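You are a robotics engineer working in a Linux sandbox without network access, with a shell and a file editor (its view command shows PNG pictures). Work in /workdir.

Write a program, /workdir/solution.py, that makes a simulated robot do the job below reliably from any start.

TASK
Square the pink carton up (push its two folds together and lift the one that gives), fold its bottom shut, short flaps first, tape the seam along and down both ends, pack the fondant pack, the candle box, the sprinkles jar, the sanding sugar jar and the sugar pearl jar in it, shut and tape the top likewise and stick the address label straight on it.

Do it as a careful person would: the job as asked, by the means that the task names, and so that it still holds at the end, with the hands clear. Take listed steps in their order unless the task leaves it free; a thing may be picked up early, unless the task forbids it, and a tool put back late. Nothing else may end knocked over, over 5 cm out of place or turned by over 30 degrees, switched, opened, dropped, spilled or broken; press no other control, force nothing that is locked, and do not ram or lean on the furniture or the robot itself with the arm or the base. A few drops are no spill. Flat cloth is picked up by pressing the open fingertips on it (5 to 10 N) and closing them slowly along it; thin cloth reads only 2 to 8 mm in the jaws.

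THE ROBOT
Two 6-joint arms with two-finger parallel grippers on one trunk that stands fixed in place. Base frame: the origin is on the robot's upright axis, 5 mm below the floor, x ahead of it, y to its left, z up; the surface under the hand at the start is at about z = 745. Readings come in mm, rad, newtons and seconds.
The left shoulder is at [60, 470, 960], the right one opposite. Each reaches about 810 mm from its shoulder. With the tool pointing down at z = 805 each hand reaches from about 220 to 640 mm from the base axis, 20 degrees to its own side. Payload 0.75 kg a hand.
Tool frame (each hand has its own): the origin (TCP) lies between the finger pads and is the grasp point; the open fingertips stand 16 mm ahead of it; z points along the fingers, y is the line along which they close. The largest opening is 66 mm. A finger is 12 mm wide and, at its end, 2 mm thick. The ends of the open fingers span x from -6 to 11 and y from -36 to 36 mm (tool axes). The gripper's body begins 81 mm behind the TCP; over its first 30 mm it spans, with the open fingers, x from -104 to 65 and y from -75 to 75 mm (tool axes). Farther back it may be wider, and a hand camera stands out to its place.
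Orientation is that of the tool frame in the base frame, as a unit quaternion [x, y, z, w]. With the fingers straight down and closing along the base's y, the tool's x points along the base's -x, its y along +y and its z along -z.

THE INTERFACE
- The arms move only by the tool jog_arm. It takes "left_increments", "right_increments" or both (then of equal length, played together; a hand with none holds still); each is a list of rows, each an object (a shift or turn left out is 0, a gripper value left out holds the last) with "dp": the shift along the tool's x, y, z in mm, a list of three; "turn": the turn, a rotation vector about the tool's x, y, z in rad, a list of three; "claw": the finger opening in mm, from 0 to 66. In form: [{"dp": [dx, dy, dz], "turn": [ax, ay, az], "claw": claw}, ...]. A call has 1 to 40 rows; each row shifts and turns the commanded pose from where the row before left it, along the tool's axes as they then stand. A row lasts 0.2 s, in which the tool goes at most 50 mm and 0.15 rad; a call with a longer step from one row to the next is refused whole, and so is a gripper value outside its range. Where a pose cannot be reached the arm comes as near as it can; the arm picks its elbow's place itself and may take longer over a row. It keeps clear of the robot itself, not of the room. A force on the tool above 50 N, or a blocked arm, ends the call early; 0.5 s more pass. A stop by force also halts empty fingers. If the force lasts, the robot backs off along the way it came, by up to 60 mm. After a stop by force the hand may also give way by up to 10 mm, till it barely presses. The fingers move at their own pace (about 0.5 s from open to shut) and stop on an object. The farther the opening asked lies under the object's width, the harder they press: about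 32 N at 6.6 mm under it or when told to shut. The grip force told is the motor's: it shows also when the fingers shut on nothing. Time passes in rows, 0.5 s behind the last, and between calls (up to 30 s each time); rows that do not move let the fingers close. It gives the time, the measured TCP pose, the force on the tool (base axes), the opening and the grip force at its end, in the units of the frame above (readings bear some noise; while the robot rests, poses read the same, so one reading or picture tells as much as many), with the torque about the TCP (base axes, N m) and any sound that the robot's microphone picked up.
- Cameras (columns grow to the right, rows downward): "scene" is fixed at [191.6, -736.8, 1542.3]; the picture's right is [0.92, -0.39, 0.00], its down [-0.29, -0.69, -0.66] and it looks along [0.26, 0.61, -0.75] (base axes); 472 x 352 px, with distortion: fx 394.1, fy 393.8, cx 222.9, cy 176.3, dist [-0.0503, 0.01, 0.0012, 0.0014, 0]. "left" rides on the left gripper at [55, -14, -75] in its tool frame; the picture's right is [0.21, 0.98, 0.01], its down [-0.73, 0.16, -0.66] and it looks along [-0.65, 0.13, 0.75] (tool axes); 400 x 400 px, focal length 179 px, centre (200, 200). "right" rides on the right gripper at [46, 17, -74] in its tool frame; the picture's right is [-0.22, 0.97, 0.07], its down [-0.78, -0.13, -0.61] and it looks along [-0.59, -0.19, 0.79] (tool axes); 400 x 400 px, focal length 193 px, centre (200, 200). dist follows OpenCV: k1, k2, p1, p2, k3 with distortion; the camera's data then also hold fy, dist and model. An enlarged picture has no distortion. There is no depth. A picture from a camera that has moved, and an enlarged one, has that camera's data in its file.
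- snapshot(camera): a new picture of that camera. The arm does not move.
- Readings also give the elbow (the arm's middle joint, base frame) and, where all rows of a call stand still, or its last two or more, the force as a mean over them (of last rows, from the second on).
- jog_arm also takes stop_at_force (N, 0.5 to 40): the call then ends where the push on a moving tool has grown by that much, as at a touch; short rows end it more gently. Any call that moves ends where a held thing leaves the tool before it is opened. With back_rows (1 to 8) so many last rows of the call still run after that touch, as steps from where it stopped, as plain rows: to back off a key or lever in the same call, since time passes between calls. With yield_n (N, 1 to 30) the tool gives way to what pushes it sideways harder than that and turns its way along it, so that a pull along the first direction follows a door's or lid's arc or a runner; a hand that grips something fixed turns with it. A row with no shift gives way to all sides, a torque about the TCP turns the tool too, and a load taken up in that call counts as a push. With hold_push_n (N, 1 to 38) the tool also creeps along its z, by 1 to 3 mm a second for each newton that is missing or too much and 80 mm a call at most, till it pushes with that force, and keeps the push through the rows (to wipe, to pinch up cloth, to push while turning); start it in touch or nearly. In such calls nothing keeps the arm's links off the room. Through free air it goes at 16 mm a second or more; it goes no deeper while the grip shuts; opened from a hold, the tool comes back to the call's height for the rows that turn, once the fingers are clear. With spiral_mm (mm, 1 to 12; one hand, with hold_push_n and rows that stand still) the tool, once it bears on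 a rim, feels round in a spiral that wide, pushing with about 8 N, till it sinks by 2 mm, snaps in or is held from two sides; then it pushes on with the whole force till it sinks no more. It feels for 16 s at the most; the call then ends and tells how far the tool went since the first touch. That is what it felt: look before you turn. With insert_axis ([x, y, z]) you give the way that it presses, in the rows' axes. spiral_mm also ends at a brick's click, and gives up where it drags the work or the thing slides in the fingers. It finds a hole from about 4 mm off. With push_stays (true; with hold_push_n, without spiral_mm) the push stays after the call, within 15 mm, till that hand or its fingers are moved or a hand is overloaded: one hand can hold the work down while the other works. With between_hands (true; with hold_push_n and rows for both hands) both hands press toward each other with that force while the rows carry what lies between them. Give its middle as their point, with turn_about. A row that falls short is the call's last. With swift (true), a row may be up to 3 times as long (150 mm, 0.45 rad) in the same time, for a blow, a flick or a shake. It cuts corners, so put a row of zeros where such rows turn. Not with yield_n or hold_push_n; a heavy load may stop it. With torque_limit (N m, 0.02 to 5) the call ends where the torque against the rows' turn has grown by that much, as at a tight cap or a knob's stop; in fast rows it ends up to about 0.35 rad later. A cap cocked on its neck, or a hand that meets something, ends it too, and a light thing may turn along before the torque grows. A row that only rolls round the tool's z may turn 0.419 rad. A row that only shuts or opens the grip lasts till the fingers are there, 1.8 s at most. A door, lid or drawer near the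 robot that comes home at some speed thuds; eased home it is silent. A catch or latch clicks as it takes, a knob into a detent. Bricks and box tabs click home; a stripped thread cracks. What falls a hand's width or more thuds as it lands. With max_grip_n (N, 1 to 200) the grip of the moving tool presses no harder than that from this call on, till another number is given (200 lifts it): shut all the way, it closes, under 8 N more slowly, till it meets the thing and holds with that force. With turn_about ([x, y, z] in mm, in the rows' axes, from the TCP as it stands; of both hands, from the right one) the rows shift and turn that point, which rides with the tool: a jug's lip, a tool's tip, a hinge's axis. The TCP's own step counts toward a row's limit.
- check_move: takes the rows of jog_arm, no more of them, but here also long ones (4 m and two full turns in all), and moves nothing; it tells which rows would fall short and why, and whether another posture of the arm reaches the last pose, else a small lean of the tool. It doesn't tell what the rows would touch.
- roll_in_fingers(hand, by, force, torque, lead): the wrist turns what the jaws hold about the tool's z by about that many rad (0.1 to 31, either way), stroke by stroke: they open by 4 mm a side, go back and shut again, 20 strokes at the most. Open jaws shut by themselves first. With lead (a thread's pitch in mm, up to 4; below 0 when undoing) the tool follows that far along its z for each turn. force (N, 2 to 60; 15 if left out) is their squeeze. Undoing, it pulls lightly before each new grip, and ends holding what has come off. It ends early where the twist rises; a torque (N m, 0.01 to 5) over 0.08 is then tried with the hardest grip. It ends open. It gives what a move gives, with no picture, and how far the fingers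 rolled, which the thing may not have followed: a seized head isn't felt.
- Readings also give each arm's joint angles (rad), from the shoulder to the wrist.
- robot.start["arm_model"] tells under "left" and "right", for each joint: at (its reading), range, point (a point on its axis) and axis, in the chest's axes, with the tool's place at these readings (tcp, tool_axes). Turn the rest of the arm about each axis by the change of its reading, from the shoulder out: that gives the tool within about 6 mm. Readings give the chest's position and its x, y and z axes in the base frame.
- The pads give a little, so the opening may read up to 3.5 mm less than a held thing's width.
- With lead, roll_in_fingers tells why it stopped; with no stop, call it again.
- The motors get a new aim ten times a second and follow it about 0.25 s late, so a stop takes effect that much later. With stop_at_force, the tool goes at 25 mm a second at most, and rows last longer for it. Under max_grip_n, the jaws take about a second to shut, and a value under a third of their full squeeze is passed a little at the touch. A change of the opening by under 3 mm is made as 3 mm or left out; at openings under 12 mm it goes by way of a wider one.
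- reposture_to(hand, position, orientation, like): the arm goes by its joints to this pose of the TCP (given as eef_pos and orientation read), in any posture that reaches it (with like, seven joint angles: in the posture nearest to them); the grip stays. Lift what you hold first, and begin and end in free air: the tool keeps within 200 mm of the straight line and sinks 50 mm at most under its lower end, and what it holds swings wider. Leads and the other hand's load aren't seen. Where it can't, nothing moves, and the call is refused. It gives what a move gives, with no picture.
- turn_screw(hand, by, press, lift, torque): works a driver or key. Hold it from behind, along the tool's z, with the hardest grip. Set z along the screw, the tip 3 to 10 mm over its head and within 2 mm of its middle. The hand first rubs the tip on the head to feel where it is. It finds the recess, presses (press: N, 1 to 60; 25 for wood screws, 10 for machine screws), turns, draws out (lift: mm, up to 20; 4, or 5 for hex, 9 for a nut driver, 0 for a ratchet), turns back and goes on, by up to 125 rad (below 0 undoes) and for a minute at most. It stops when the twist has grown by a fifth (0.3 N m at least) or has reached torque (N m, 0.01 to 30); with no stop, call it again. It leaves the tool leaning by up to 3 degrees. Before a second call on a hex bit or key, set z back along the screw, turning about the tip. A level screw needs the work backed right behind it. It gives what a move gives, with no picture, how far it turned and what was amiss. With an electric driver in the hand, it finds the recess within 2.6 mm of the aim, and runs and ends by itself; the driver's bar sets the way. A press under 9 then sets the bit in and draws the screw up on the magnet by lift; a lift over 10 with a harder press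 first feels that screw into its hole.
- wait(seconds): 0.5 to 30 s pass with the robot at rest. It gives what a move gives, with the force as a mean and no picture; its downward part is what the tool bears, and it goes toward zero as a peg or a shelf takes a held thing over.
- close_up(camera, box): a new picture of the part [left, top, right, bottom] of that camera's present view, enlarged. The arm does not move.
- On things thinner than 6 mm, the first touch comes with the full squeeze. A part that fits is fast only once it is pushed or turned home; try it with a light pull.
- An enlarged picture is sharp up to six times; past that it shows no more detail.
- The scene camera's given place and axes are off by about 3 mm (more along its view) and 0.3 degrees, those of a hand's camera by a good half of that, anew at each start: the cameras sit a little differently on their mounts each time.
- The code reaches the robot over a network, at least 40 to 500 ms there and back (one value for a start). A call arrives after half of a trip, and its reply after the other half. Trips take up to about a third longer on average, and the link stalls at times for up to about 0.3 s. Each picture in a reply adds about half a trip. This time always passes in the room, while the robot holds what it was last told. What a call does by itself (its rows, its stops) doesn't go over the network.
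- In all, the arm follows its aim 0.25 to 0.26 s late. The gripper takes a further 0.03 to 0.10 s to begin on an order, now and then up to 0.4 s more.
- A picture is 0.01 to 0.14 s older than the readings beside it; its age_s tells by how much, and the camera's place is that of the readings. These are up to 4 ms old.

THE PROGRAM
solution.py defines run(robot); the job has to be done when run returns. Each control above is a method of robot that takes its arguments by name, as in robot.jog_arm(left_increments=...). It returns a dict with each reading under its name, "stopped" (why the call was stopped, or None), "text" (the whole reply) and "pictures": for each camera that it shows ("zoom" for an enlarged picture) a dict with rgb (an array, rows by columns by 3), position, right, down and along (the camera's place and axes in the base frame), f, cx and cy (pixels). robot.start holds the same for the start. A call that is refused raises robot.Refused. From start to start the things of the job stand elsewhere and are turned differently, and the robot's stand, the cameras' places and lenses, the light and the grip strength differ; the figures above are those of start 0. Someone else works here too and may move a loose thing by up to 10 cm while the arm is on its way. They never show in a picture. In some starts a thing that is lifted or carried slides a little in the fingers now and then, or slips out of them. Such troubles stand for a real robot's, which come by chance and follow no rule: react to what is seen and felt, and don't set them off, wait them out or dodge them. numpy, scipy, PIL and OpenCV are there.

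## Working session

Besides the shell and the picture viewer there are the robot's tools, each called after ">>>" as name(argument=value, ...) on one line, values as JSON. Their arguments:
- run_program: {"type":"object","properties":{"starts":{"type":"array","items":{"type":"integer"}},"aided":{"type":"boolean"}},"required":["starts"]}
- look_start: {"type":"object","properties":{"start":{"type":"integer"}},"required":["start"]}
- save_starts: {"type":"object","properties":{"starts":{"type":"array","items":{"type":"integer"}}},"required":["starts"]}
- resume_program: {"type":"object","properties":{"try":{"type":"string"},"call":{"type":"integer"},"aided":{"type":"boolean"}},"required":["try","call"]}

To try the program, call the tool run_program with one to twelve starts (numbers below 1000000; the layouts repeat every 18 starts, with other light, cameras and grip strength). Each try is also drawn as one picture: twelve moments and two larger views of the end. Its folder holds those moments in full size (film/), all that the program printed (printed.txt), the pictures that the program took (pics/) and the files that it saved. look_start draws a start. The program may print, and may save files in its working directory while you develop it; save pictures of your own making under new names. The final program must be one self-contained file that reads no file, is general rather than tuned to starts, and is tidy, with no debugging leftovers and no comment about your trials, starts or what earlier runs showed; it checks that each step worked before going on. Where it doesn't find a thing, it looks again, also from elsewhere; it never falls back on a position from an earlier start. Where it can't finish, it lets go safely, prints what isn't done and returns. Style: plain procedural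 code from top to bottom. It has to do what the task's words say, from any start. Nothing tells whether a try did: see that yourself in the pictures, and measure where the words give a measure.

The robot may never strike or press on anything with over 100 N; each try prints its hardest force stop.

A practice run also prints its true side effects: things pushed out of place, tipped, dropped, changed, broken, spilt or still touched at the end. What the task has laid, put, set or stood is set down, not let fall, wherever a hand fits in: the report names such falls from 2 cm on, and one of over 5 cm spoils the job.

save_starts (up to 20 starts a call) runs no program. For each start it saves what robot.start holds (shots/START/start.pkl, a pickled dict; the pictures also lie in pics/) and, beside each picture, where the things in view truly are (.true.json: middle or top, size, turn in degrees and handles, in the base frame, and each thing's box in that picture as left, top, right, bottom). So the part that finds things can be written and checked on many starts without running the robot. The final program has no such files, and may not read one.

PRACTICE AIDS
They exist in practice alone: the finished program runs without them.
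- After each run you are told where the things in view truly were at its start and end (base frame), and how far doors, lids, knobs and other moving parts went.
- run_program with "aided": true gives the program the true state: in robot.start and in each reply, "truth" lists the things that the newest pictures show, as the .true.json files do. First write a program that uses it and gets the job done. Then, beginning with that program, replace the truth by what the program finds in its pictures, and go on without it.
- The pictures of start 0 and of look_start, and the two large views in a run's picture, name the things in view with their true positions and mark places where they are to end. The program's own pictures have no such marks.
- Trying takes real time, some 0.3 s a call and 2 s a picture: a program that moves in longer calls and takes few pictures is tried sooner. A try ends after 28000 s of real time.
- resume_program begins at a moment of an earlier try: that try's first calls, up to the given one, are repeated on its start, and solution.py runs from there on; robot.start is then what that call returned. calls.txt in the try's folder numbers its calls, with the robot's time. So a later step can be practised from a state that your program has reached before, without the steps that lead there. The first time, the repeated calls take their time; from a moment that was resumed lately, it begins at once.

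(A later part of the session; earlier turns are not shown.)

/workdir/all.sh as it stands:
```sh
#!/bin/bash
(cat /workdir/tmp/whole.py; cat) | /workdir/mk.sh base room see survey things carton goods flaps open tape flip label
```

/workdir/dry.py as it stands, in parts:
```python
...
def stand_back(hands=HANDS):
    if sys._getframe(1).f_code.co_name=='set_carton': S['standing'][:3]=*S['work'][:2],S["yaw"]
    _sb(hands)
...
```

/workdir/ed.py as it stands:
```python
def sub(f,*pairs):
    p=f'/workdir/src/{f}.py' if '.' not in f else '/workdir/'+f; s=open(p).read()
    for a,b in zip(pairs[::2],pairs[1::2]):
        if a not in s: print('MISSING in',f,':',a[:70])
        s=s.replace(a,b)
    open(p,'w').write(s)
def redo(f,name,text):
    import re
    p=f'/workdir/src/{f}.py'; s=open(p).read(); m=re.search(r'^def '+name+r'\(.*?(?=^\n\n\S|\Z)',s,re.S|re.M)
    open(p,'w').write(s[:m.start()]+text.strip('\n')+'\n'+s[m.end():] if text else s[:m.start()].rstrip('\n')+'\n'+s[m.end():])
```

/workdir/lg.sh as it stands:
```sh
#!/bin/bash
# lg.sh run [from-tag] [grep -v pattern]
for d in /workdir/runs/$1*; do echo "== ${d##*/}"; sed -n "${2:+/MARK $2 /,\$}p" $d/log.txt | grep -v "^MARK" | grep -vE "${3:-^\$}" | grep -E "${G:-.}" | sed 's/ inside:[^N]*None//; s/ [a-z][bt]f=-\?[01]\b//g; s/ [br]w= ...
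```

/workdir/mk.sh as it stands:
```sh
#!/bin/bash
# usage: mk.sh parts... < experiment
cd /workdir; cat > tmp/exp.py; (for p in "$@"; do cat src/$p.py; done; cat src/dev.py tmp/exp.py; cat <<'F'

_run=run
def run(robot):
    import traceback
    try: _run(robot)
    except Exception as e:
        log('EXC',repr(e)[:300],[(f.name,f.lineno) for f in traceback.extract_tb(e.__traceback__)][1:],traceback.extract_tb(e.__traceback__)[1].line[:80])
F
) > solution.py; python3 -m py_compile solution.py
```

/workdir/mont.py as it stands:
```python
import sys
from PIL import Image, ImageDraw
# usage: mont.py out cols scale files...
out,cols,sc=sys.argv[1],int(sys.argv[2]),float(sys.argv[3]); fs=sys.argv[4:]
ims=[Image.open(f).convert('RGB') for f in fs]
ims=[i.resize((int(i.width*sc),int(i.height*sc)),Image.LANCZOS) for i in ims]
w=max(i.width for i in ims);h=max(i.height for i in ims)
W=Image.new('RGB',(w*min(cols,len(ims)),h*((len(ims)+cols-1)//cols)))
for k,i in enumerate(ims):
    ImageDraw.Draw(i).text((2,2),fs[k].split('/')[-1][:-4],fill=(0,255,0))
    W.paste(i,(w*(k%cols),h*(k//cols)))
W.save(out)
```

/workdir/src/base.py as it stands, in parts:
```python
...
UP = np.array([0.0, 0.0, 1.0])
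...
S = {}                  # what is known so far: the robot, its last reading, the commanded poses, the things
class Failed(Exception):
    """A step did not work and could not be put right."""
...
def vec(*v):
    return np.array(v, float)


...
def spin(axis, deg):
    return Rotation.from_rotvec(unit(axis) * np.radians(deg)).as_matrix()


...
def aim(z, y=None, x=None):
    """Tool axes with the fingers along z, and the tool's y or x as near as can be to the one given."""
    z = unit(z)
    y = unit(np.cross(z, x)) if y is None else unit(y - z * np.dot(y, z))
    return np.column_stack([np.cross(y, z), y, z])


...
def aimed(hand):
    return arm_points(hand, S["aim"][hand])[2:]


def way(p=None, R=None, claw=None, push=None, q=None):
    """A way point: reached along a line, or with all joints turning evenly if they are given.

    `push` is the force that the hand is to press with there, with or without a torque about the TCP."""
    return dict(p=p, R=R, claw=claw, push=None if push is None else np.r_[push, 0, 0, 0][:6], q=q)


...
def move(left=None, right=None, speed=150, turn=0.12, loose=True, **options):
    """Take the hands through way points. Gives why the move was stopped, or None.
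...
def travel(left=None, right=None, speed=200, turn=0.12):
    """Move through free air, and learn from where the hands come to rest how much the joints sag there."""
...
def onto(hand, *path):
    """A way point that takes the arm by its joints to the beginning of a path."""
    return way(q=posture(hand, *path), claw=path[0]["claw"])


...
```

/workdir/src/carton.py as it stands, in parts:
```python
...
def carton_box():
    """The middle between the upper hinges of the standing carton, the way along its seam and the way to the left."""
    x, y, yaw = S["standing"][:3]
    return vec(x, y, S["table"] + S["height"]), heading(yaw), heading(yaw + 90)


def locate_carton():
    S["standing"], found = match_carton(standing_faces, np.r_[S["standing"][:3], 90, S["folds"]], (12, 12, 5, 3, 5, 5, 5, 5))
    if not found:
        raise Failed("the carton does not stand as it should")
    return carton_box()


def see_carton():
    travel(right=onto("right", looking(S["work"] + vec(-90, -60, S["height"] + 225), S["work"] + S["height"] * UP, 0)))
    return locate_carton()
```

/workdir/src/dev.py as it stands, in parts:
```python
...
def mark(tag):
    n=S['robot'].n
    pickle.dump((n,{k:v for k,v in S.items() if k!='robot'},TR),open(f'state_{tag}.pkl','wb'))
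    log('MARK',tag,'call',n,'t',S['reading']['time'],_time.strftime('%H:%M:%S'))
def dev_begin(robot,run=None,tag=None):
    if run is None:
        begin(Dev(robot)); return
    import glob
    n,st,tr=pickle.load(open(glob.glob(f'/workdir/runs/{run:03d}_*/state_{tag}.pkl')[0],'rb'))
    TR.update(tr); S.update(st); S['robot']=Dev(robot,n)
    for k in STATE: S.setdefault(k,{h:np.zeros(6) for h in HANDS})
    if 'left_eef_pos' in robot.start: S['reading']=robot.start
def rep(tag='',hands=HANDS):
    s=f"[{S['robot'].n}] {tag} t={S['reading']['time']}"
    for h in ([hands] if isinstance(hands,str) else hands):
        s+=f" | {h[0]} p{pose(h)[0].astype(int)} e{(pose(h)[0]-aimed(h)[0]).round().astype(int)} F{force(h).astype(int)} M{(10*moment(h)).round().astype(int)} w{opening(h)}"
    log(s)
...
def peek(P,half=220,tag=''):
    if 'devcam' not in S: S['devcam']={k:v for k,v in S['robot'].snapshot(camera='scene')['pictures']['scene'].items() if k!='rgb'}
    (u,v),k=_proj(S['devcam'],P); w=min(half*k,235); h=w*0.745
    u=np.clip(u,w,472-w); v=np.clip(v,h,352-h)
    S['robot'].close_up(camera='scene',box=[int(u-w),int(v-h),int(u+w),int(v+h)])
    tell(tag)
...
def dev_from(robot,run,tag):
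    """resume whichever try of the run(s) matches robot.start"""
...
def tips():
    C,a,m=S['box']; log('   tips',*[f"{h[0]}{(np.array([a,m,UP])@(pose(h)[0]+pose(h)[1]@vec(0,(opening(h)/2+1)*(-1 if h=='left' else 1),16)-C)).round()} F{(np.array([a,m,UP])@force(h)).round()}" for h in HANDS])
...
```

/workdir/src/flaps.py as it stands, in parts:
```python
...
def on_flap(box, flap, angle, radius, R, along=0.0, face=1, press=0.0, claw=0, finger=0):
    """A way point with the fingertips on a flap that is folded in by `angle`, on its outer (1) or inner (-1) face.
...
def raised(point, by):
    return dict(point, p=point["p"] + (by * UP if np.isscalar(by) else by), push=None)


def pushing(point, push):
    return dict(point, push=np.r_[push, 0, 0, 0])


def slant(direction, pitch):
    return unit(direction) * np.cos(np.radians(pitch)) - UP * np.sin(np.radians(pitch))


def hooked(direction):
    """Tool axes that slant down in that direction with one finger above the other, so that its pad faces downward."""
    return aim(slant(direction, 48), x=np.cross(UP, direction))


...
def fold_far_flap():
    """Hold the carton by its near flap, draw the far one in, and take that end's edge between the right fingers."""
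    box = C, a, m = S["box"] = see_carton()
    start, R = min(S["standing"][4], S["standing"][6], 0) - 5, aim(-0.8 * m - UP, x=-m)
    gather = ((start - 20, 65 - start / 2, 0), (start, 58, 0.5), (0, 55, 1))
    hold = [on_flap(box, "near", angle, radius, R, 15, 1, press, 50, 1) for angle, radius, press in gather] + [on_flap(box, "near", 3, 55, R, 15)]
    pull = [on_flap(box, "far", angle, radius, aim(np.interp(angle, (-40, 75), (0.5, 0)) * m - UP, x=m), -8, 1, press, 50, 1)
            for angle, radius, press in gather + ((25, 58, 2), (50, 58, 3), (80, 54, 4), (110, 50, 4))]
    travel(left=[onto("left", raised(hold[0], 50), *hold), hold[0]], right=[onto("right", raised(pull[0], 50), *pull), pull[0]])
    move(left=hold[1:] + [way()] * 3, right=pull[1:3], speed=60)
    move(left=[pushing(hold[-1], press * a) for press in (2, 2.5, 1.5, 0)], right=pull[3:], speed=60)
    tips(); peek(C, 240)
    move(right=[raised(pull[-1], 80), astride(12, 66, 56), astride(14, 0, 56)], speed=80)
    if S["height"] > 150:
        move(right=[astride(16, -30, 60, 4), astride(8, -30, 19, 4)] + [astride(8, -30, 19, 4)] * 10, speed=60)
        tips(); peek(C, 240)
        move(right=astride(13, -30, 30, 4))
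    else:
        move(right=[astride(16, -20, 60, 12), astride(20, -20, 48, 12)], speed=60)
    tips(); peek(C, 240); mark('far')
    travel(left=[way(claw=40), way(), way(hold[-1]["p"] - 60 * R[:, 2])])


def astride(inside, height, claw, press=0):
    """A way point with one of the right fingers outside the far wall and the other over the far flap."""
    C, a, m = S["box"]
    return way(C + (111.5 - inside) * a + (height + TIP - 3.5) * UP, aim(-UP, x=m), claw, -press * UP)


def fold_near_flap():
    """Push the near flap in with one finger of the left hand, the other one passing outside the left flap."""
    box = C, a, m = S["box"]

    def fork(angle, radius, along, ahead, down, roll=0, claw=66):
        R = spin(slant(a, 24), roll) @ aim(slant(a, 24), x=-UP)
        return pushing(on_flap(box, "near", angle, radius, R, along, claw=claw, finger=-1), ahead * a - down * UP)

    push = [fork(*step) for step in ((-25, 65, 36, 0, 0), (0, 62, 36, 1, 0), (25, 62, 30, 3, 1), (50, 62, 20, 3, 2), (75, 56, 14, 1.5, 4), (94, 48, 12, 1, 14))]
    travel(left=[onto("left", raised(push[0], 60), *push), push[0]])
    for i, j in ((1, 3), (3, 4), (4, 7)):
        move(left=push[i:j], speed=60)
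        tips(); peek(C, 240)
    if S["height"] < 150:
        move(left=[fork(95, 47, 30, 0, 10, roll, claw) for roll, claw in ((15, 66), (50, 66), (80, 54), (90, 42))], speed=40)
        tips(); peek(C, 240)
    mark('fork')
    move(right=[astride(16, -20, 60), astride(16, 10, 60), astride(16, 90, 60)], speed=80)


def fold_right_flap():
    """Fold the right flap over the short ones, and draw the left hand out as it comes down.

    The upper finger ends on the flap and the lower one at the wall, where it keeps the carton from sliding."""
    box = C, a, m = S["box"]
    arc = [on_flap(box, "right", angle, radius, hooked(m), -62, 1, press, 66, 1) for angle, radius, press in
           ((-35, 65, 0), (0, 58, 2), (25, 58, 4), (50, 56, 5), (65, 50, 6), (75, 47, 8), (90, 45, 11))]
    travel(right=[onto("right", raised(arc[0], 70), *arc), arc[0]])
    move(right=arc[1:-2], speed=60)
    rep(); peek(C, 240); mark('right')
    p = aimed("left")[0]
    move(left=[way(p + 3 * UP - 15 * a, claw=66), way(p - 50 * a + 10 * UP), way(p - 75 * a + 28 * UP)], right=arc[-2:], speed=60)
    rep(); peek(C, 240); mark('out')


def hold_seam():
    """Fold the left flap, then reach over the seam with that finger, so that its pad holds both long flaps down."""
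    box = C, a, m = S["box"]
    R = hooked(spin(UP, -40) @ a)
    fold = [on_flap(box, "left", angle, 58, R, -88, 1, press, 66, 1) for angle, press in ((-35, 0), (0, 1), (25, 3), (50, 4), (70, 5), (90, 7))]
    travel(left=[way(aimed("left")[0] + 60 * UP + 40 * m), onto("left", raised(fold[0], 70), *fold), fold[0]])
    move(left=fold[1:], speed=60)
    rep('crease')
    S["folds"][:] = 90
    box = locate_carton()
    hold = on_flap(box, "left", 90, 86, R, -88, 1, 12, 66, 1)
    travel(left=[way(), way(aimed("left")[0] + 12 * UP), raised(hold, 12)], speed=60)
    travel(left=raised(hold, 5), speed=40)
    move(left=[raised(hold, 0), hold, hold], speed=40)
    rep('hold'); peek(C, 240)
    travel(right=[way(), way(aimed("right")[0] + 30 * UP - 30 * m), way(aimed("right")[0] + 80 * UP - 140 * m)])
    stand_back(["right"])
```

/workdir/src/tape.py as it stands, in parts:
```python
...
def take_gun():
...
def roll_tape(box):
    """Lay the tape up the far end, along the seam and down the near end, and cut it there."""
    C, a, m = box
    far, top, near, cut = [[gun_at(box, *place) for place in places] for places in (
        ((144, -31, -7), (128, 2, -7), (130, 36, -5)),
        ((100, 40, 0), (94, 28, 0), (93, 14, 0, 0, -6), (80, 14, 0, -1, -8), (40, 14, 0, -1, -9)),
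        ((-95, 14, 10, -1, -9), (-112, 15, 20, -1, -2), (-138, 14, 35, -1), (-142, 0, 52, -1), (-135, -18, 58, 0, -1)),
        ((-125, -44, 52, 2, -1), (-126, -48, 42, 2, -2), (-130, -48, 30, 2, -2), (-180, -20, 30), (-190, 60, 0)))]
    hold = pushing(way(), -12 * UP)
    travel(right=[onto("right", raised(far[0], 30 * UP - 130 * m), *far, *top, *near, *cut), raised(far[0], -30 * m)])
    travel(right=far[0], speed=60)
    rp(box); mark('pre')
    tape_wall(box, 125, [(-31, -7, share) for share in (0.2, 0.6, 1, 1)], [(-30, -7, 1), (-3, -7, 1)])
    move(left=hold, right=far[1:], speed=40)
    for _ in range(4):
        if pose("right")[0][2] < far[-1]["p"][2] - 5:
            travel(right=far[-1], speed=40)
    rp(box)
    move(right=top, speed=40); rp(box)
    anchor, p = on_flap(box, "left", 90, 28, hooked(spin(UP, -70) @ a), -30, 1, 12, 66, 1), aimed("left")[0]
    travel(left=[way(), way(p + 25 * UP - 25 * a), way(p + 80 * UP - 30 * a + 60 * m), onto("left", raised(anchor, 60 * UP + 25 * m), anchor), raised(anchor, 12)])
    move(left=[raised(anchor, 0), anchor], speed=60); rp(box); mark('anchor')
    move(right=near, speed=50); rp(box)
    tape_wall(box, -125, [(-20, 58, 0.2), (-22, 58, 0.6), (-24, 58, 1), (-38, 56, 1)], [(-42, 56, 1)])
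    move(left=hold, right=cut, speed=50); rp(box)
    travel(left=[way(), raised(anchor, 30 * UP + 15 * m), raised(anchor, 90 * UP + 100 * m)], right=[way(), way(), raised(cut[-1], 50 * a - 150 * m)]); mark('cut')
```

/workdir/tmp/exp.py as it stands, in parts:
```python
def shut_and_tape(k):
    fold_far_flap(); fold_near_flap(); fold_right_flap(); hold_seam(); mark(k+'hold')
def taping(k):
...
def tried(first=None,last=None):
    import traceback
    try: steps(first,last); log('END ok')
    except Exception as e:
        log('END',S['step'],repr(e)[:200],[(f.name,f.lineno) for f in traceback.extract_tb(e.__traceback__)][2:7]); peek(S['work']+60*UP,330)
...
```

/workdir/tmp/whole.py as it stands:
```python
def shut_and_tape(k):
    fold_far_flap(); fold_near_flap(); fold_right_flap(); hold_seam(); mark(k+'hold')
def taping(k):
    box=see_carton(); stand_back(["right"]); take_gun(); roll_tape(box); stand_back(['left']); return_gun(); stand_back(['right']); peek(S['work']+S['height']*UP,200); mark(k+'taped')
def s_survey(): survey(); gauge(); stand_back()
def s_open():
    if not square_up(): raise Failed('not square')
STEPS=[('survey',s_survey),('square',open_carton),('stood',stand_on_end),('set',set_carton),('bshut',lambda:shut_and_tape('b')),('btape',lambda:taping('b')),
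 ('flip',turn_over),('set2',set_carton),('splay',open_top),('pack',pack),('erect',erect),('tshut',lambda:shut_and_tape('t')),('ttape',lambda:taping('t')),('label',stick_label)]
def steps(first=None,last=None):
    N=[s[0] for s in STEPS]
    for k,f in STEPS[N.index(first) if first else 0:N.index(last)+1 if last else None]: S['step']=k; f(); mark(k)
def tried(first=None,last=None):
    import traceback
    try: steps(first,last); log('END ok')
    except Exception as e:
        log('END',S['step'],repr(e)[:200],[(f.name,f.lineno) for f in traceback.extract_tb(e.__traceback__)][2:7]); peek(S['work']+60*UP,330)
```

```bash
cd /workdir && X='s/ [a-z]bf=90//g; s/ lw=[89][0-9]//' W=140 ./lg.sh 112 "" "seen|swing|restate|grip|shift|None|\] carton"
```

```text
== 112_start6
[430] TRUE btf=-56 ftf=-52 ltf=-46 rtf=-52 carton:[365 -295 791] y159 t90
[438] TRUE btf=-56 ftf=-51 ltf=-46 rtf=-52 carton:[406 -240 791] y164 t90
[442] TRUE btf=-56 ftf=-51 ltf=-46 rtf=-52 carton:[406 -240 791] y164 t90
[449] TRUE btf=-10 ftf=-14 ltf=-46 rtf=-52 carton:[406 -240 791] y164 t90
 tips l[-109 17 47] F[-8 8 -0] r[62 -12 -19] F[-3 -0 9]
[453] TRUE btf=-10 ftf=-15 ltf=108 carton:[404 -241 791] y163 t90
 tips l[-108 18 47] F[-6 7 1] r[117 -1 -18] F[7 5 17]
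[456] TRUE btf=-10 ftf=-15 ltf=108 carton:[407 -240 791] y163 t90
 tips l[-81 36 57] F[-9 11 3] r[117 -1 -18] F[5 4 18]
[460] TRUE btf=-10 ftf=-15 ltf=108 rtf=28 carton:[406 -240 791] y163 t90
 tips l[-56 33 38] F[-10 14 3] r[117 -1 -19] F[6 4 17]
[462] TRUE btf=-10 ftf=-15 ltf=108 rtf=57 carton:[406 -240 791] y163 t90
 tips l[-56 20 -7] F[-2 7 16] r[117 -1 -19] F[6 4 16]
[464] TRUE btf=-10 ltf=108 rtf=105 carton:[406 -240 791] y163 t90
 tips l[-56 35 4] F[-5 12 17] r[119 -3 -19] F[0 -3 14]
[466] TRUE btf=46 ftf=-15 ltf=108 rtf=87 carton:[412 -239 791] y164 t90
[469] | l p[368 -115 866] e[8 2 2] F[1 5 12] w41.3 | r p[342 -208 858] e[1 6 3] F[0 0 7] w65.9
[470] TRUE btf=54 ftf=60 rtf=91 carton:[413 -238 791] y165 t90
[471] | l p[287 -96 889] e[-2 1 -3] F[2 -15 -5] w65.9 | r p[333 -209 831] e[-8 4 -3] F[-2 2 11] w65.9
[472] TRUE btf=9 ftf=90 rtf=90 carton:[414 -219 791] y-180 t90
 [474] stopped in row 13 (left hand): the force on the tool passed its limit at 50 N (the readings are from after the stop); the commanded p
[474] crease | l p[343 -92 876] e[0 0 0] F[1 0 0] w65.2 | r p[351 -228 831] e[0 0 0] F[-1 -2 2] w66.1
[477] TRUE btf=40 ftf=90 ltf=90 rtf=90 carton:[433 -239 791] y-180 t90
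 [481] stopped in row 4 (left hand): the force on the tool passed its limit at 50 N (the readings are from after the stop); the commanded po
[481] hold | l p[351 -138 879] e[0 0 0] F[-3 5 2] w65.5 | r p[357 -237 831] e[0 0 0] F[-1 -1 3] w66.1
[482] TRUE btf=88 ftf=90 ltf=90 rtf=90 carton:[440 -248 791] y-180 t90
[488] TRUE btf=86 ftf=49 ltf=89 rtf=90 carton:[441 -249 791] y-179 t90
[494] gun | r p[546 -461 762] e[0 -1 1] F[11 0 7] w21.7
[499] TRUE btf=86 ftf=49 ltf=89 rtf=90 carton:[441 -249 791] y-179 t90
Mz -0.11 moved [-1 0] roller [142.2 -6 -32.7] in hand [2 1 0] [-0.4 -20.4 -0 ] lean -8.3 skew -0.7 cant 1.2
[501] TRUE btf=90 ftf=49 ltf=90 rtf=90 carton:[439 -248 791] y-179 t90
Mz -0.75 moved [-3 2] roller [126.5 -5.4 -39.4] in hand [-0 3 -1] [-0.6 -20.3 -0.7] lean -7.8 skew -0.8 cant 0.5
 [502] heard: rip
[503] TRUE btf=90 ftf=49 ltf=90 rtf=90 carton:[438 -247 791] y-179 t90
Mz -0.80 moved [-4 2] roller [127.2 -6.1 -39.3] in hand [-0 6 -1] [0.9 -20.2 -1.1] lean -7.8 skew 0.8 cant 0.1
[505] TRUE btf=90 ftf=49 ltf=90 rtf=90 carton:[438 -247 791] y-179 t90
Mz -0.75 moved [-4 2] roller [126.4 0.9 -15.9] in hand [-3 12 1] [0.8 -19.5 -2.9] lean -7.3 skew 1.1 cant -0.5
 [506] heard: rip
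[511] TRUE btf=90 ftf=49 ltf=90 rtf=90 carton:[438 -248 791] y-179 t90
Mz -0.04 moved [-4 2] roller [143.1 3.3 31.2] in hand [-5 9 6] [0.2 -18.1 -2.1] lean -3.1 skew -0.5 cant -1.8
[513] TRUE btf=90 ftf=45 ltf=90 rtf=90 carton:[438 -248 791] y-179 t90
Mz 0.25 moved [-4 2] roller [51.2 6.4 16.9] in hand [-3 2 9] [1.1 -17.2 -0.1] lean 0.7 skew -0.5 cant -3.0
[516] TRUE btf=90 ftf=44 ltf=90 rtf=90 carton:[422 -239 791] y-178 t90
Mz 0.36 moved [-20 10] roller [58.9 4.9 16.8] in hand [-3 -1 12] [-1.1 -16.9 0.6] lean -0.6 skew -2.4 cant -3.2
 [517] heard: snap
[519] TRUE btf=90 ftf=37 ltf=90 rtf=90 carton:[424 -239 791] y-178 t90
Mz 0.89 moved [-19 10] roller [-128.7 5.2 -27.5] in hand [-2 -10 10] [-1.1 -17.6 3.7] lean 53.0 skew 1.0 cant -1.0
 [520] heard: rip
[521] TRUE btf=90 ftf=37 ltf=90 rtf=90 carton:[434 -235 791] y-178 t90
Mz 1.03 moved [-10 14] roller [-127.4 5.9 -54.6] in hand [-0 -28 16] [-1.1 -16 9.1] lean 48.2 skew 0.5 cant -2.1
[523] TRUE btf=90 ftf=37 ltf=90 rtf=90 carton:[434 -235 791] y-178 t90
Mz 1.07 moved [-10 14] roller [-126.9 6.1 -59.8] in hand [-1 -30 16] [-1.3 -15.9 9.4] lean 47.7 skew 0.4 cant -2.2
 [524] heard: snap
[525] TRUE btf=90 ftf=37 ltf=90 rtf=90 carton:[434 -235 791] y-178 t90
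Mz -0.08 moved [-10 14] roller [-204.3 11 75.3] in hand [3 -28 19] [-0.1 -15 9.3] lean -8.2 skew -1.8 cant -5.5
[531] TRUE btf=44 ftf=37 ltf=87 rtf=87 carton:[431 -231 791] y-178 t90
[536] TRUE btf=44 ftf=37 ltf=87 rtf=87 carton:[431 -231 791] y-178 t90
label 0.0 20.0
[541] label | l p[418 179 959] e[0 1 1] F[-1 0 -6] w0.1
[542] TRUE btf=44 ftf=37 ltf=87 rtf=87 carton:[431 -231 791] y-178 t90
label 0.0 30
END label Failed('the left arm does not reach [383 -125 937]') [('stick_label', 1644), ('onto', 357), ('posture', 352), ('course', 345)]
[543] TRUE btf=44 ftf=37 ltf=87 rtf=87 carton:[431 -231 791] y-178 t90
set3=438 erect=445 far=456 fork=466 right=470 out=472 thold=484 tshut=484 pre=499 anchor=516 cut=526 ttaped=531 ttape=531 
```

```bash
cd /workdir && cd runs/112_start6 && python3 ../../mont.py ../../tmp/a.png 3 0.85 p0456.png p0464.png p0466.png p0470.png p0472.png p0482.png
```

```text
(no output)
```

View /workdir/tmp/a.png

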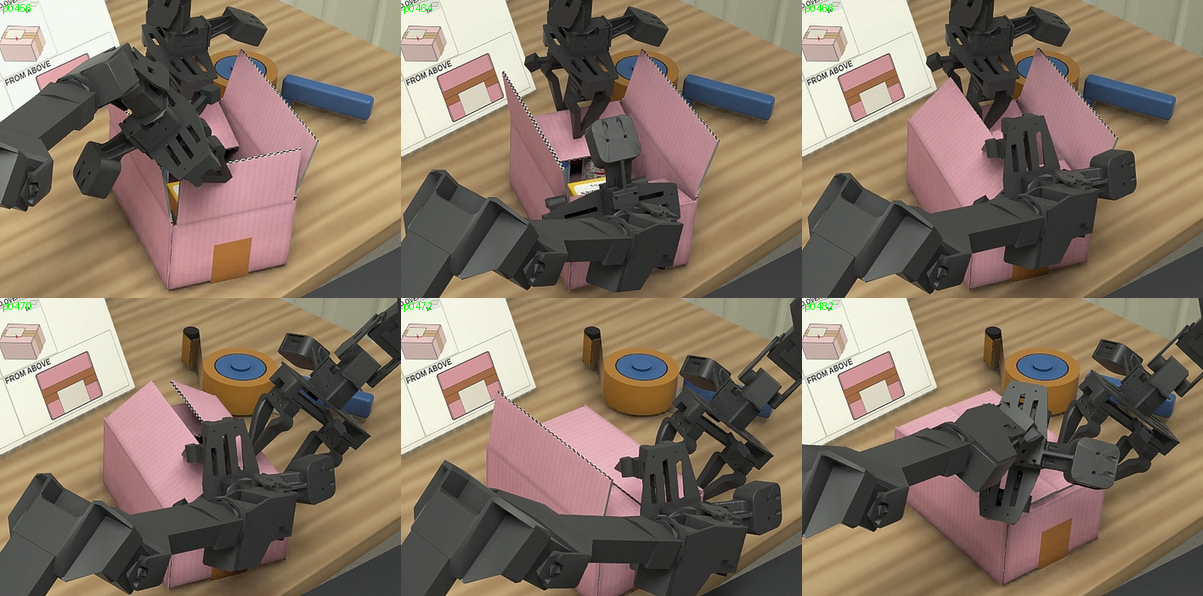

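```bash
cd /workdir && python3 - <<'E'
from ed import *
redo('flaps','fold_near_flap','''def fork(angle, radius, along, ahead, down, roll=0, claw=66):
    """A way point with one of the left fingers on the near flap and the other one outside the left flap."""
    a = S["box"][1]
    R = spin(slant(a, 24), roll) @ aim(slant(a, 24), x=-UP)
    return pushing(on_flap(S["box"], "near", angle, radius, R, along, claw=claw, finger=-1), ahead * a - down * UP)


def rolled_fork():
    """Way points that fold the left flap halfway with the outer finger, so that it keeps the far flap down."""
    return [fork(95, 47, along, 0, 10, roll, claw) for along, roll, claw in ((14, 0, 66), (30, 15, 66), (30, 50, 66), (30, 80, 54), (30, 90, 42))]


def fold_near_flap():
    """Push the near flap in. The far one cannot be creased far in over the goods, so there it is held down."""
    push = [fork(*step) for step in ((-25, 65, 36, 0, 0), (0, 62, 36, 1, 0), (25, 62, 30, 3, 1), (50, 62, 20, 3, 2), (75, 56, 14, 1.5, 4), (94, 48, 12, 1, 14))]
    travel(left=[onto("left", raised(push[0], 60), *push), push[0]])
    move(left=push[1:], speed=60)
    if S["height"] < 150:
        move(left=rolled_fork(), speed=40)
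    tips(); peek(S["box"][0], 240); mark('fork')
    move(right=[astride(16, -20, 60), astride(16, 10, 60), astride(16, 90, 60)], speed=80)
''')
sub('flaps','''    p = aimed("left")[0]
    move(left=[way(p + 3''','''    if S["height"] < 150:
        move(left=rolled_fork()[::-1], speed=40)
        rep(); peek(C, 240)
    p = aimed("left")[0]
    move(left=[way(p + 3''','''    box = C, a, m = S["box"]
    R = hooked(spin(UP, -40) @ a)
''','''    travel(left=way(aimed("left")[0] + 60 * UP + 40 * S["box"][2]))
    S["folds"] = vec(90, 0, 90, 90)
    box = C, a, m = locate_carton()
    R = hooked(spin(UP, -40) @ a)
''','''[way(aimed("left")[0] + 60 * UP + 40 * m), onto("left", raised(fold''','''[onto("left", raised(fold''')
E
./all.sh <<'E'
def run(robot):
    dev_from(robot,'112_start','far'); travel(left=[way(claw=40), way(), way(aimed('left')[0] - 60 * aimed('left')[1][:, 2])]); fold_near_flap(); fold_right_flap(); hold_seam(); mark('tshut'); tried('ttape')
E
```

```text
(no output)
```

>>> resume_program(try="112_start6", call=456, aided=true)

```text
start 6: the program ran to its end; ended at 935 s after 75 calls; force stops 1, the hardest at 50 N; side effects: order carton right top is still touched; order gun is still touched; picture: runs/113_start6/film.png
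truly, at the start (base frame, mm): pink carton middle [432.0, -75.0, 740.0], turned -91.0 degrees; fondant pack middle [306.0, 216.0, 754.0], turned 5.0 degrees; pink carton inside top [387.0, -74.0, 817.0], turned -91.0 degrees; candle box middle [445.0, 245.0, 751.0], turned 86.0 degrees; sprinkles jar middle [333.0, 128.0, 772.0], turned -109.0 degrees; sanding sugar jar middle [458.0, 92.0, 772.0], turned 113.0 degrees; sugar pearl jar middle [368.0, 320.0, 772.0], turned 46.0 degrees; address label middle [582.0, 206.0, 813.0], turned -80.0 degrees; pink carton left bottom flap middle [348.0, -38.0, 747.0], turned to 0.0 degrees (shut 90.0, open 0.0); pink carton front bottom flap middle [343.0, -73.0, 740.0], turned to 0.0 degrees (shut 90.0, open 0.0); pink carton back bottom flap middle [339.0, -223.0, 749.0], turned to 0.0 degrees (shut 90.0, open 0.0); pink carton left wall middle [433.0, -40.0, 747.0], turned to 2.0 degrees (shut 90.0, open 0.0); pink carton back wall middle [428.0, -225.0, 749.0], turned to 178.0 degrees (shut 90.0, open 0.0); pink carton left top flap middle [518.0, -42.0, 747.0], turned to 0.0 degrees (shut 90.0, open 0.0); pink carton front top flap middle [521.0, -78.0, 740.0], turned to 0.0 degrees (shut 90.0, open 0.0); label feeder middle [608.0, 210.0, 776.0], turned -80.0 degrees
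truly, at the end (base frame, mm): pink carton middle [324.0, -211.0, 791.0], turned 117.0 degrees; candle box middle [382.0, -166.0, 785.0], turned 26.0 degrees; sanding sugar jar middle [453.0, -215.0, 779.0], turned 97.0 degrees; address label middle [582.0, 206.0, 813.0], turned -80.0 degrees; pink carton right top flap middle [358.0, -108.0, 825.0], turned to 108.5 degrees (shut 90.0, open 0.0); pink carton right wall middle [341.0, -76.0, 791.0], turned to 88.9 degrees (shut 90.0, open 0.0); pink carton back top flap middle [439.0, -150.0, 872.0], turned to 37.7 degrees (shut 90.0, open 0.0); blue tape gun middle [256.0, -118.0, 964.0], turned -24.0 degrees; pink carton front top flap middle [336.0, -205.0, 877.0], turned to 21.4 degrees (shut 90.0, open 0.0); pink carton back wall middle [460.0, -139.0, 791.0], turned to 91.1 degrees (shut 90.0, open 0.0); pink carton left top flap middle [425.0, -241.0, 841.0], turned to 84.6 degrees (shut 90.0, open 0.0); pink carton left bottom flap middle [425.0, -241.0, 744.0], turned to 89.7 degrees (shut 90.0, open 0.0); label feeder middle [608.0, 210.0, 776.0], turned -80.0 degrees; leaflet middle [783.0, -65.0, 871.0], turned -82.0 degrees
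truly, parts that move: pink carton left bottom flap turns from 90 (shut) to 0 (open) degrees: 0 at the start, 0 to 89.8 on the way, 89.7 at the end; pink carton front bottom flap turns from 90 (shut) to 0 (open) degrees: 0 at the start, 0 to 90.1 on the way, 90 at the end; pink carton back bottom flap turns from 90 (shut) to 0 (open) degrees: 0 at the start, 0 to 90.1 on the way, 90 at the end; pink carton left wall turns from 90 (shut) to 0 (open) degrees: 2 at the start, 2 to 89.1 on the way, 89 at the end; pink carton back wall turns from 90 (shut) to 0 (open) degrees: 178 at the start, 90.9 to 178 on the way, 91.1 at the end; pink carton left top flap turns from 90 (shut) to 0 (open) degrees: 0 at the start, -76.3 to 108.5 on the way, 84.6 at the end; pink carton front top flap turns from 90 (shut) to 0 (open) degrees: 0 at the start, -51.5 to 90.3 on the way, 21.4 at the end; pink carton right top flap turns from 90 (shut) to 0 (open) degrees: -51.5 at the start, -66.3 to 108.5 on the way, 108.5 at the end
```

```bash
cd /workdir && X='s/ [a-z]bf=90//g; s/ lw=[89][0-9]//; s/ in hand.*lean/ lean/' W=140 ./lg.sh 113 "" "seen|swing|restate|grip|shift|None" | awk '{k=$0; sub(/^\[[0-9]*\]/,"",k)} k!=p||!/TRUE/{print} /TRUE/{p=k}'
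```

```text
== 113_start6
 tips l[-55 42 -0] F[-6 11 15] r[118 -3 -19] F[0 -5 16]
[461] TRUE btf=47 ftf=-15 ltf=108 rtf=88 carton:[412 -239 791] y165 t90
[464] | l p[371 -111 865] e[11 6 2] F[0 8 13] w40.2 | r p[341 -209 859] e[0 5 5] F[-1 -2 11] w65.9
[465] TRUE btf=50 ftf=59 rtf=90 carton:[409 -240 791] y164 t90
[466] | l p[372 -90 841] e[15 8 -3] F[0 14 13] w65.1 | r p[342 -210 857] e[1 4 3] F[0 -1 9] w65.9
[467] TRUE btf=7 ftf=61 rtf=104 carton:[410 -241 791] y164 t90
[468] | l p[284 -76 871] e[-1 1 0] F[3 -13 -6] w65.9 | r p[337 -213 831] e[-5 0 -3] F[1 0 11] w65.9
[469] TRUE btf=6 ftf=90 ltf=90 rtf=90 carton:[407 -243 791] y167 t90
[473] carton [416 -166 -13 91 90 5 90 90] err [-2 1.1 0.2] 89 in 0.87 out 0.04 [55 48 45]
[475] crease | l p[311 -99 832] e[-2 0 -2] F[-4 14 11] w65.9 | r p[338 -214 831] e[-4 -1 -3] F[1 0 11] w65.9
[478] carton [418 -168 -13 91 90 86 87 85] err [-0.9 0.7 0.2] 89 in 0.86 out 0.00 [26 45 61]
[478] TRUE btf=90 ftf=90 ltf=90 rtf=90 carton:[408 -244 791] y167 t90
[481] hold | l p[301 -130 832] e[-8 -3 -2] F[3 -12 14] w66.1 | r p[333 -209 831] e[-9 4 -3] F[-1 4 8] w65.9
[482] TRUE btf=50 ftf=90 rtf=90 carton:[400 -239 791] y165 t90
[488] carton [414 -163 -15 91 31 50 84 90] err [-0.1 0.3 0.1] 89 in 0.91 out 0.00 [18 84 67]
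[488] TRUE btf=50 ftf=90 ltf=90 rtf=90 carton:[400 -239 791] y165 t90
[495] gun | r p[550 -458 763] e[0 2 2] F[0 -1 7] w22.3
[499] TRUE btf=50 ftf=90 rtf=90 carton:[400 -238 791] y165 t90
Mz -0.10 moved [-0 0] roller [149 -5.4 -31.6] lean -6.7 skew 2.0 cant 1.7
[501] TRUE btf=50 ftf=90 rtf=90 carton:[400 -238 791] y164 t90
Mz -0.78 moved [-0 0] roller [127.4 -1 -38.1] lean -7.3 skew -0.8 cant 1.0
 [502] heard: rip
Mz -0.82 moved [-0 0] roller [126.4 -0.4 -38.1] lean -7.3 skew -1.5 cant 1.0
 [504] heard: rip
Mz -0.84 moved [-0 0] roller [126.3 5.7 -15.9] lean -6.6 skew 0.8 cant -0.3
[509] TRUE btf=50 ftf=90 rtf=90 carton:[401 -238 791] y165 t90
Mz 0.19 moved [0 1] roller [145.6 9.6 30.2] lean -1.9 skew -1.9 cant -1.9
Mz -0.90 moved [0 1] roller [114.1 8.5 17.4] lean 15.7 skew -5.5 cant -6.0
 [513] stopped in row 5 (left hand): the force on the tool passed its limit at 50 N (the readings are from after the stop); the commanded po
[514] TRUE btf=50 ftf=48 ltf=88 rtf=103 carton:[407 -206 791] y137 t90
Mz -0.08 moved [33 25] roller [124.1 23.9 7.5] lean 20.4 skew 12.9 cant -6.1
 [515] stopped in row 17 (right hand): the arm was blocked; the commanded pose is now the measured one
[516] TRUE btf=54 ftf=47 ltf=88 rtf=106 carton:[380 -213 791] y134 t90
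Mz -0.53 moved [13 9] roller [119.9 10.2 26.1] lean 34.0 skew 8.8 cant -9.0
 [517] stopped in row 32 (right hand): the arm was blocked; the commanded pose is now the measured one
[518] TRUE btf=59 ftf=47 ltf=88 rtf=106 carton:[354 -216 791] y129 t90
Mz -0.28 moved [-6 -4] roller [119.3 -8.9 36.7] lean 59.2 skew 10.4 cant -10.9
 [519] heard: snap
[520] TRUE btf=40 ftf=27 ltf=86 rtf=106 carton:[334 -215 791] y122 t90
Mz -1.60 moved [-18 -15] roller [-15.6 -8.6 32.3] lean 69.0 skew 31.1 cant -6.0
[522] TRUE btf=40 ftf=24 ltf=85 rtf=108 carton:[330 -214 791] y120 t90
Mz -1.60 moved [-20 -16] roller [-21.8 -10.1 34.9] lean 69.2 skew 32.6 cant -7.0
[524] TRUE btf=40 ftf=23 ltf=85 rtf=108 carton:[328 -213 791] y119 t90
Mz -1.49 moved [-22 -17] roller [-24.2 -11.9 34.4] lean 68.8 skew 33.2 cant -7.1
[526] TRUE btf=38 ftf=22 ltf=85 rtf=108 carton:[326 -212 791] y118 t90
Mz -1.40 moved [-23 -18] roller [-25.4 -13.8 34.9] lean 68.4 skew 34.1 cant -7.1
[528] TRUE btf=38 ftf=22 ltf=85 rtf=108 carton:[325 -212 791] y117 t90
Mz -1.23 moved [-23 -18] roller [-26.7 -13 35.4] lean 68.7 skew 34.4 cant -8.0
[530] TRUE btf=38 ftf=21 ltf=85 rtf=108 carton:[324 -211 791] y117 t90
Mz -1.13 moved [-24 -18] roller [-25.1 -14 36.6] lean 69.8 skew 34.2 cant -8.0
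END ttape Failed("the tape did not stick to the carton's end") [('<lambda>', 1821), ('taping', 1816), ('roll_tape', 1578), ('tape_wall', 155
fork=461 right=465 out=469 tshut=484 pre=499 anchor=514 
```

```bash
cd /workdir && python3 - <<'E'
from ed import *
redo('flaps','hold_seam','''def fold_left_flap():
    box = C, a, m = locate_carton()
    start = S["standing"][5]
    fold = [on_flap(box, "left", angle, 58, hooked(spin(UP, -40) @ a), -88, 1, press, 66, 1) for angle, press in
            zip(np.r_[start - 35, np.linspace(start, 90, 5)], (0, 1, 3, 4, 5, 8))]
    travel(left=[onto("left", raised(fold[0], 70), *fold), fold[0]])
    move(left=fold[1:], speed=60)
    rep('crease')


def hold_seam(beyond):
    """Set the left finger so far beyond the seam that its pad holds both long flaps; the right hand holds them meanwhile."""
    S["folds"] = vec(90, 90, 90, 50)
    box = C, a, m = see_carton()
    both = [on_flap(box, "right", angle, 46, aim(-UP, x=-a), 10, 1, press, 66, -1) for angle, press in ((15, 0), (45, 2), (70, 5), (90, 14))]
    travel(right=[onto("right", raised(both[0], 70), *both), both[0]])
    move(right=both[1:], speed=60)
    S["folds"][:] = 90
    hold = on_flap(locate_carton(), "left", 90, 76.5 + beyond, aimed("left")[1], -88, 1, 12, 66, 1)
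    travel(left=[way(), way(aimed("left")[0] + 20 * UP), raised(hold, 20)], speed=60)
    travel(left=raised(hold, 10), speed=40)
    move(left=[raised(hold, 0), hold, hold], speed=40)
    rep('hold'); peek(C, 240)
    travel(right=[way(), raised(both[-1], 100)])


def shut_end():
    """Fold the upper flaps, the short ones first, and leave the left hand holding them down."""
    fold_far_flap()
    fold_near_flap()
    fold_right_flap()
    fold_left_flap()
    travel(right=[way()] + [way(aimed("right")[0] + up * UP - back * S["box"][2]) for up, back in ((30, 30), (90, 120))])
    beyond = 7
    for _ in range(4):
        hold_seam(beyond)
        see_carton()
        left, right = S["standing"][[5, 7]]
        if min(left, right) > 70:
            return stand_back(["right"])
        beyond += 4 * np.sign(left - right)
        lift_left_hand()
        S["folds"] = vec(90, 50, 90, 50)
        fold_left_flap()
    raise Failed("the long flaps could not be held shut")


def lift_left_hand():
    p, (_, a, m) = aimed("left")[0], carton_box()
    travel(left=[way(), way(p + 25 * UP - 25 * a), way(p + 110 * UP - 40 * a + 60 * m)])
''')
sub('flaps','''    rep(); peek(C, 240); mark('out')
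''','''    travel(left=way(aimed("left")[0] + 60 * UP + 40 * m))
    S["folds"] = vec(90, 0, 90, 90)
    mark('out')
''')
sub('tape','''    anchor, p = on_flap(box, "left", 90, 28, hooked(spin(UP, -70) @ a), -30, 1, 12, 66, 1), aimed("left")[0]
    travel(left=[way(), way(p + 25 * UP - 25 * a), way(p + 80 * UP - 30 * a + 60 * m), onto(''','''    if "rip" not in S["heard"]:
        raise Failed("the tape did not stick to the seam")
    anchor = on_flap(box, "left", 90, 28, hooked(spin(UP, -70) @ a), -30, 1, 12, 66, 1)
    lift_left_hand()
    travel(left=[onto(''')
sub('tmp/whole.py',"fold_far_flap(); fold_near_flap(); fold_right_flap(); hold_seam(); mark(k+'hold')","shut_end()",'box=see_carton(); stand_back(["right"]); take_gun()','box=carton_box(); take_gun()')
E
./all.sh <<'E'
def run(robot):
    dev_from(robot,'113_start','out'); travel(left=way(aimed("left")[0] + 60 * UP + 40 * S['box'][2])); S["folds"] = vec(90, 0, 90, 90)
    global fold_far_flap,fold_near_flap,fold_right_flap
    fold_far_flap=fold_near_flap=fold_right_flap=lambda:0
    tried('tshut')
E
cat > lgs.sh <<'E'
#!/bin/bash
X='s/ [a-z][bt]f=90//g; s/ lw=[89][0-9]//; s/ in hand.*lean/ lean/; s/ t90//; s/ (the readings.*//' W=${W:-140} /workdir/lg.sh "$1" "$2" "seen|swing|restate|grip|shift|None${3:+|$3}" | awk '{k=$0; sub(/^\[[0-9]*\]/,"",k)} k!=p||!/TRUE/{print} /TRUE/{p=k}'
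E
chmod +x lgs.sh; python3 -W ignore dry.py 6
```

```text
HIT tshut:fold_right_flap l platform | 6 -6
HIT ttape:roll r platform | 6 -5
HIT ttape:roll_tape r platform | 6 -2
```

>>> resume_program(try="113_start6", call=469, aided=true)

```text
start 6: the program ran to its end; ended at 1002 s after 87 calls; force stops 0; side effects: none; picture: runs/114_start6/film.png
truly, at the start (base frame, mm): pink carton middle [432.0, -75.0, 740.0], turned -91.0 degrees; fondant pack middle [306.0, 216.0, 754.0], turned 5.0 degrees; pink carton inside top [387.0, -74.0, 817.0], turned -91.0 degrees; candle box middle [445.0, 245.0, 751.0], turned 86.0 degrees; sprinkles jar middle [333.0, 128.0, 772.0], turned -109.0 degrees; sanding sugar jar middle [458.0, 92.0, 772.0], turned 113.0 degrees; sugar pearl jar middle [368.0, 320.0, 772.0], turned 46.0 degrees; address label middle [582.0, 206.0, 813.0], turned -80.0 degrees; pink carton left bottom flap middle [348.0, -38.0, 747.0], turned to 0.0 degrees (shut 90.0, open 0.0); pink carton front bottom flap middle [343.0, -73.0, 740.0], turned to 0.0 degrees (shut 90.0, open 0.0); pink carton back bottom flap middle [339.0, -223.0, 749.0], turned to 0.0 degrees (shut 90.0, open 0.0); pink carton left wall middle [433.0, -40.0, 747.0], turned to 2.0 degrees (shut 90.0, open 0.0); pink carton back wall middle [428.0, -225.0, 749.0], turned to 178.0 degrees (shut 90.0, open 0.0); pink carton left top flap middle [518.0, -42.0, 747.0], turned to 0.0 degrees (shut 90.0, open 0.0); pink carton front top flap middle [521.0, -78.0, 740.0], turned to 0.0 degrees (shut 90.0, open 0.0); label feeder middle [608.0, 210.0, 776.0], turned -80.0 degrees
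truly, at the end (base frame, mm): pink carton middle [405.0, -243.0, 791.0], turned 166.0 degrees; address label middle [434.0, -145.0, 843.0], turned -103.0 degrees; pink carton front top flap middle [414.0, -206.0, 841.0], turned to 90.2 degrees (shut 90.0, open 0.0); pink carton right top flap middle [351.0, -150.0, 837.0], turned to 90.0 degrees (shut 90.0, open 0.0); pink carton back top flap middle [431.0, -130.0, 841.0], turned to 90.3 degrees (shut 90.0, open 0.0); pink carton back wall middle [440.0, -93.0, 791.0], turned to 90.9 degrees (shut 90.0, open 0.0); pink carton right wall middle [314.0, -141.0, 791.0], turned to 89.1 degrees (shut 90.0, open 0.0); label feeder middle [608.0, 210.0, 776.0], turned -80.0 degrees; pink carton left wall middle [531.0, -194.0, 791.0], turned to 89.1 degrees (shut 90.0, open 0.0); blue tape gun middle [591.0, -413.0, 767.0], turned 23.0 degrees
truly, parts that move: pink carton left bottom flap turns from 90 (shut) to 0 (open) degrees: 0 at the start, 0 to 89.7 on the way, 89.7 at the end; pink carton front bottom flap turns from 90 (shut) to 0 (open) degrees: 0 at the start, 0 to 90.1 on the way, 90 at the end; pink carton back bottom flap turns from 90 (shut) to 0 (open) degrees: 0 at the start, 0 to 90 on the way, 90 at the end; pink carton left wall turns from 90 (shut) to 0 (open) degrees: 2 at the start, 2 to 89.1 on the way, 89.1 at the end; pink carton back wall turns from 90 (shut) to 0 (open) degrees: 178 at the start, 90.9 to 178 on the way, 90.9 at the end; pink carton left top flap turns from 90 (shut) to 0 (open) degrees: 0 at the start, 0 to 108.5 on the way, 90 at the end; pink carton front top flap turns from 90 (shut) to 0 (open) degrees: 0 at the start, -14.7 to 90.3 on the way, 90.2 at the end; pink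 carton right top flap turns from 90 (shut) to 0 (open) degrees: -1.1 at the start, -9.4 to 104 on the way, 90 at the end
```

```bash
cd /workdir && ./lgs.sh 114
```

```text
== 114_start6
[473] carton [416 -166 -13 91 90 5 90 90] err [-1.7 1 0.2] 89 in 0.80 out 0.03 [56 46 44]
[473] TRUE btf=6 carton:[407 -243 791] y167
[475] crease | l p[312 -98 832] e[-1 1 -2] F[-2 10 12] w65.9 | r p[337 -213 831] e[-5 -1 -3] F[0 0 11] w65.9
[480] carton [418 -167 -14 91 90 89 84 51] err [-0 0.8 -0.2] 89 in 0.81 out 0.00 [24 85 64]
[480] TRUE ftf=49 carton:[407 -243 791] y167
[485] carton [418 -167 -14 91 89 93 90 93] err [-0.2 1.2 -0.3] 89 in 0.85 out 0.01 [26 16 33]
[485] TRUE carton:[407 -244 791] y166
[488] hold | l p[309 -121 832] e[1 2 -2] F[3 -5 13] w65.9 | r p[426 -163 857] e[-2 2 -3] F[-5 -5 15] w65.2
[494] carton [417 -168 -13 91 88 89 83 90] err [-0.6 0 0.4] 89 in 0.78 out 0.03 [21 85 81]
[500] gun | r p[552 -459 765] e[1 1 3] F[-9 -1 6] w21.8
[504] TRUE carton:[406 -244 791] y166
Mz -0.08 moved [0 0] roller [145 -0.9 -30.2] lean -8.0 skew 2.0 cant 0.8
 [505] heard: rip
Mz -0.78 moved [0 0] roller [127.3 0.1 -38.5] lean -6.9 skew 0.8 cant 0.6
 [507] heard: rip
Mz -0.79 moved [0 0] roller [127.5 6.9 -15.1] lean -6.3 skew -0.8 cant 0.2
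Mz 0.07 moved [0 0] roller [144 7 33.3] lean -2.3 skew -1.8 cant -1.0
 [513] heard: rip, rip
Mz 0.22 moved [0 0] roller [50.8 8.8 17.1] lean 1.6 skew 1.2 cant -2.1
Mz 0.25 moved [0 0] roller [49.4 10.6 17.1] lean 1.6 skew -1.4 cant -2.1
 [519] heard: rip, rip, rip
Mz 0.43 moved [0 0] roller [-131.8 12.2 -10.2] lean 57.4 skew 1.4 cant -2.1
 [522] heard: rip
Mz 0.62 moved [0 0] roller [-127 15.5 -40.5] lean 51.9 skew 1.2 cant -3.0
Mz 0.95 moved [0 0] roller [-127.4 15.7 -45.8] lean 51.5 skew 1.2 cant -3.0
 [526] heard: snap
Mz -0.04 moved [0 0] roller [-201.4 14.8 74.2] lean -5.1 skew -0.2 cant -3.9
[533] TRUE carton:[406 -243 791] y166
[537] carton [417 -167 -14 91 84 90 82 91] err [-0.8 0.6 0 ] 89 in 0.58 out 0.00 [101 95 108]
label 0.0 20.0
[542] label | l p[417 177 958] e[-2 -2 0] F[0 2 -6] w0.1
label 0.0 20
[546] TRUE carton:[405 -243 791] y166
END ok
tshut=495 pre=504 anchor=518 cut=528 ttaped=533 ttape=533 label=556 
```

```bash
cd /workdir && cd runs/114_start6 && python3 ../../mont.py ../../tmp/a.png 2 1 p0533.png p0556.png
```

```text
(no output)
```

View /workdir/tmp/a.png

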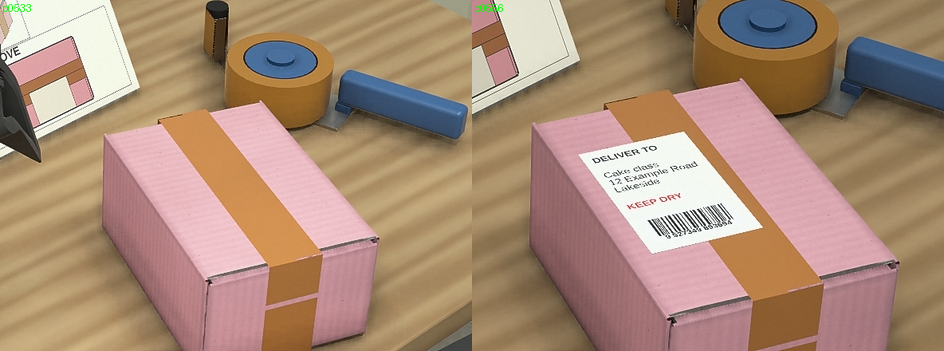

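```bash
cd /workdir && ls *.png tmp/*leaf* 2>/dev/null | head; ./all.sh <<'E'
def run(robot):
    dev_begin(robot); tried()
    peek(S['things']['leaflet']['centre'],220)
E
```

```text
(no output)
```

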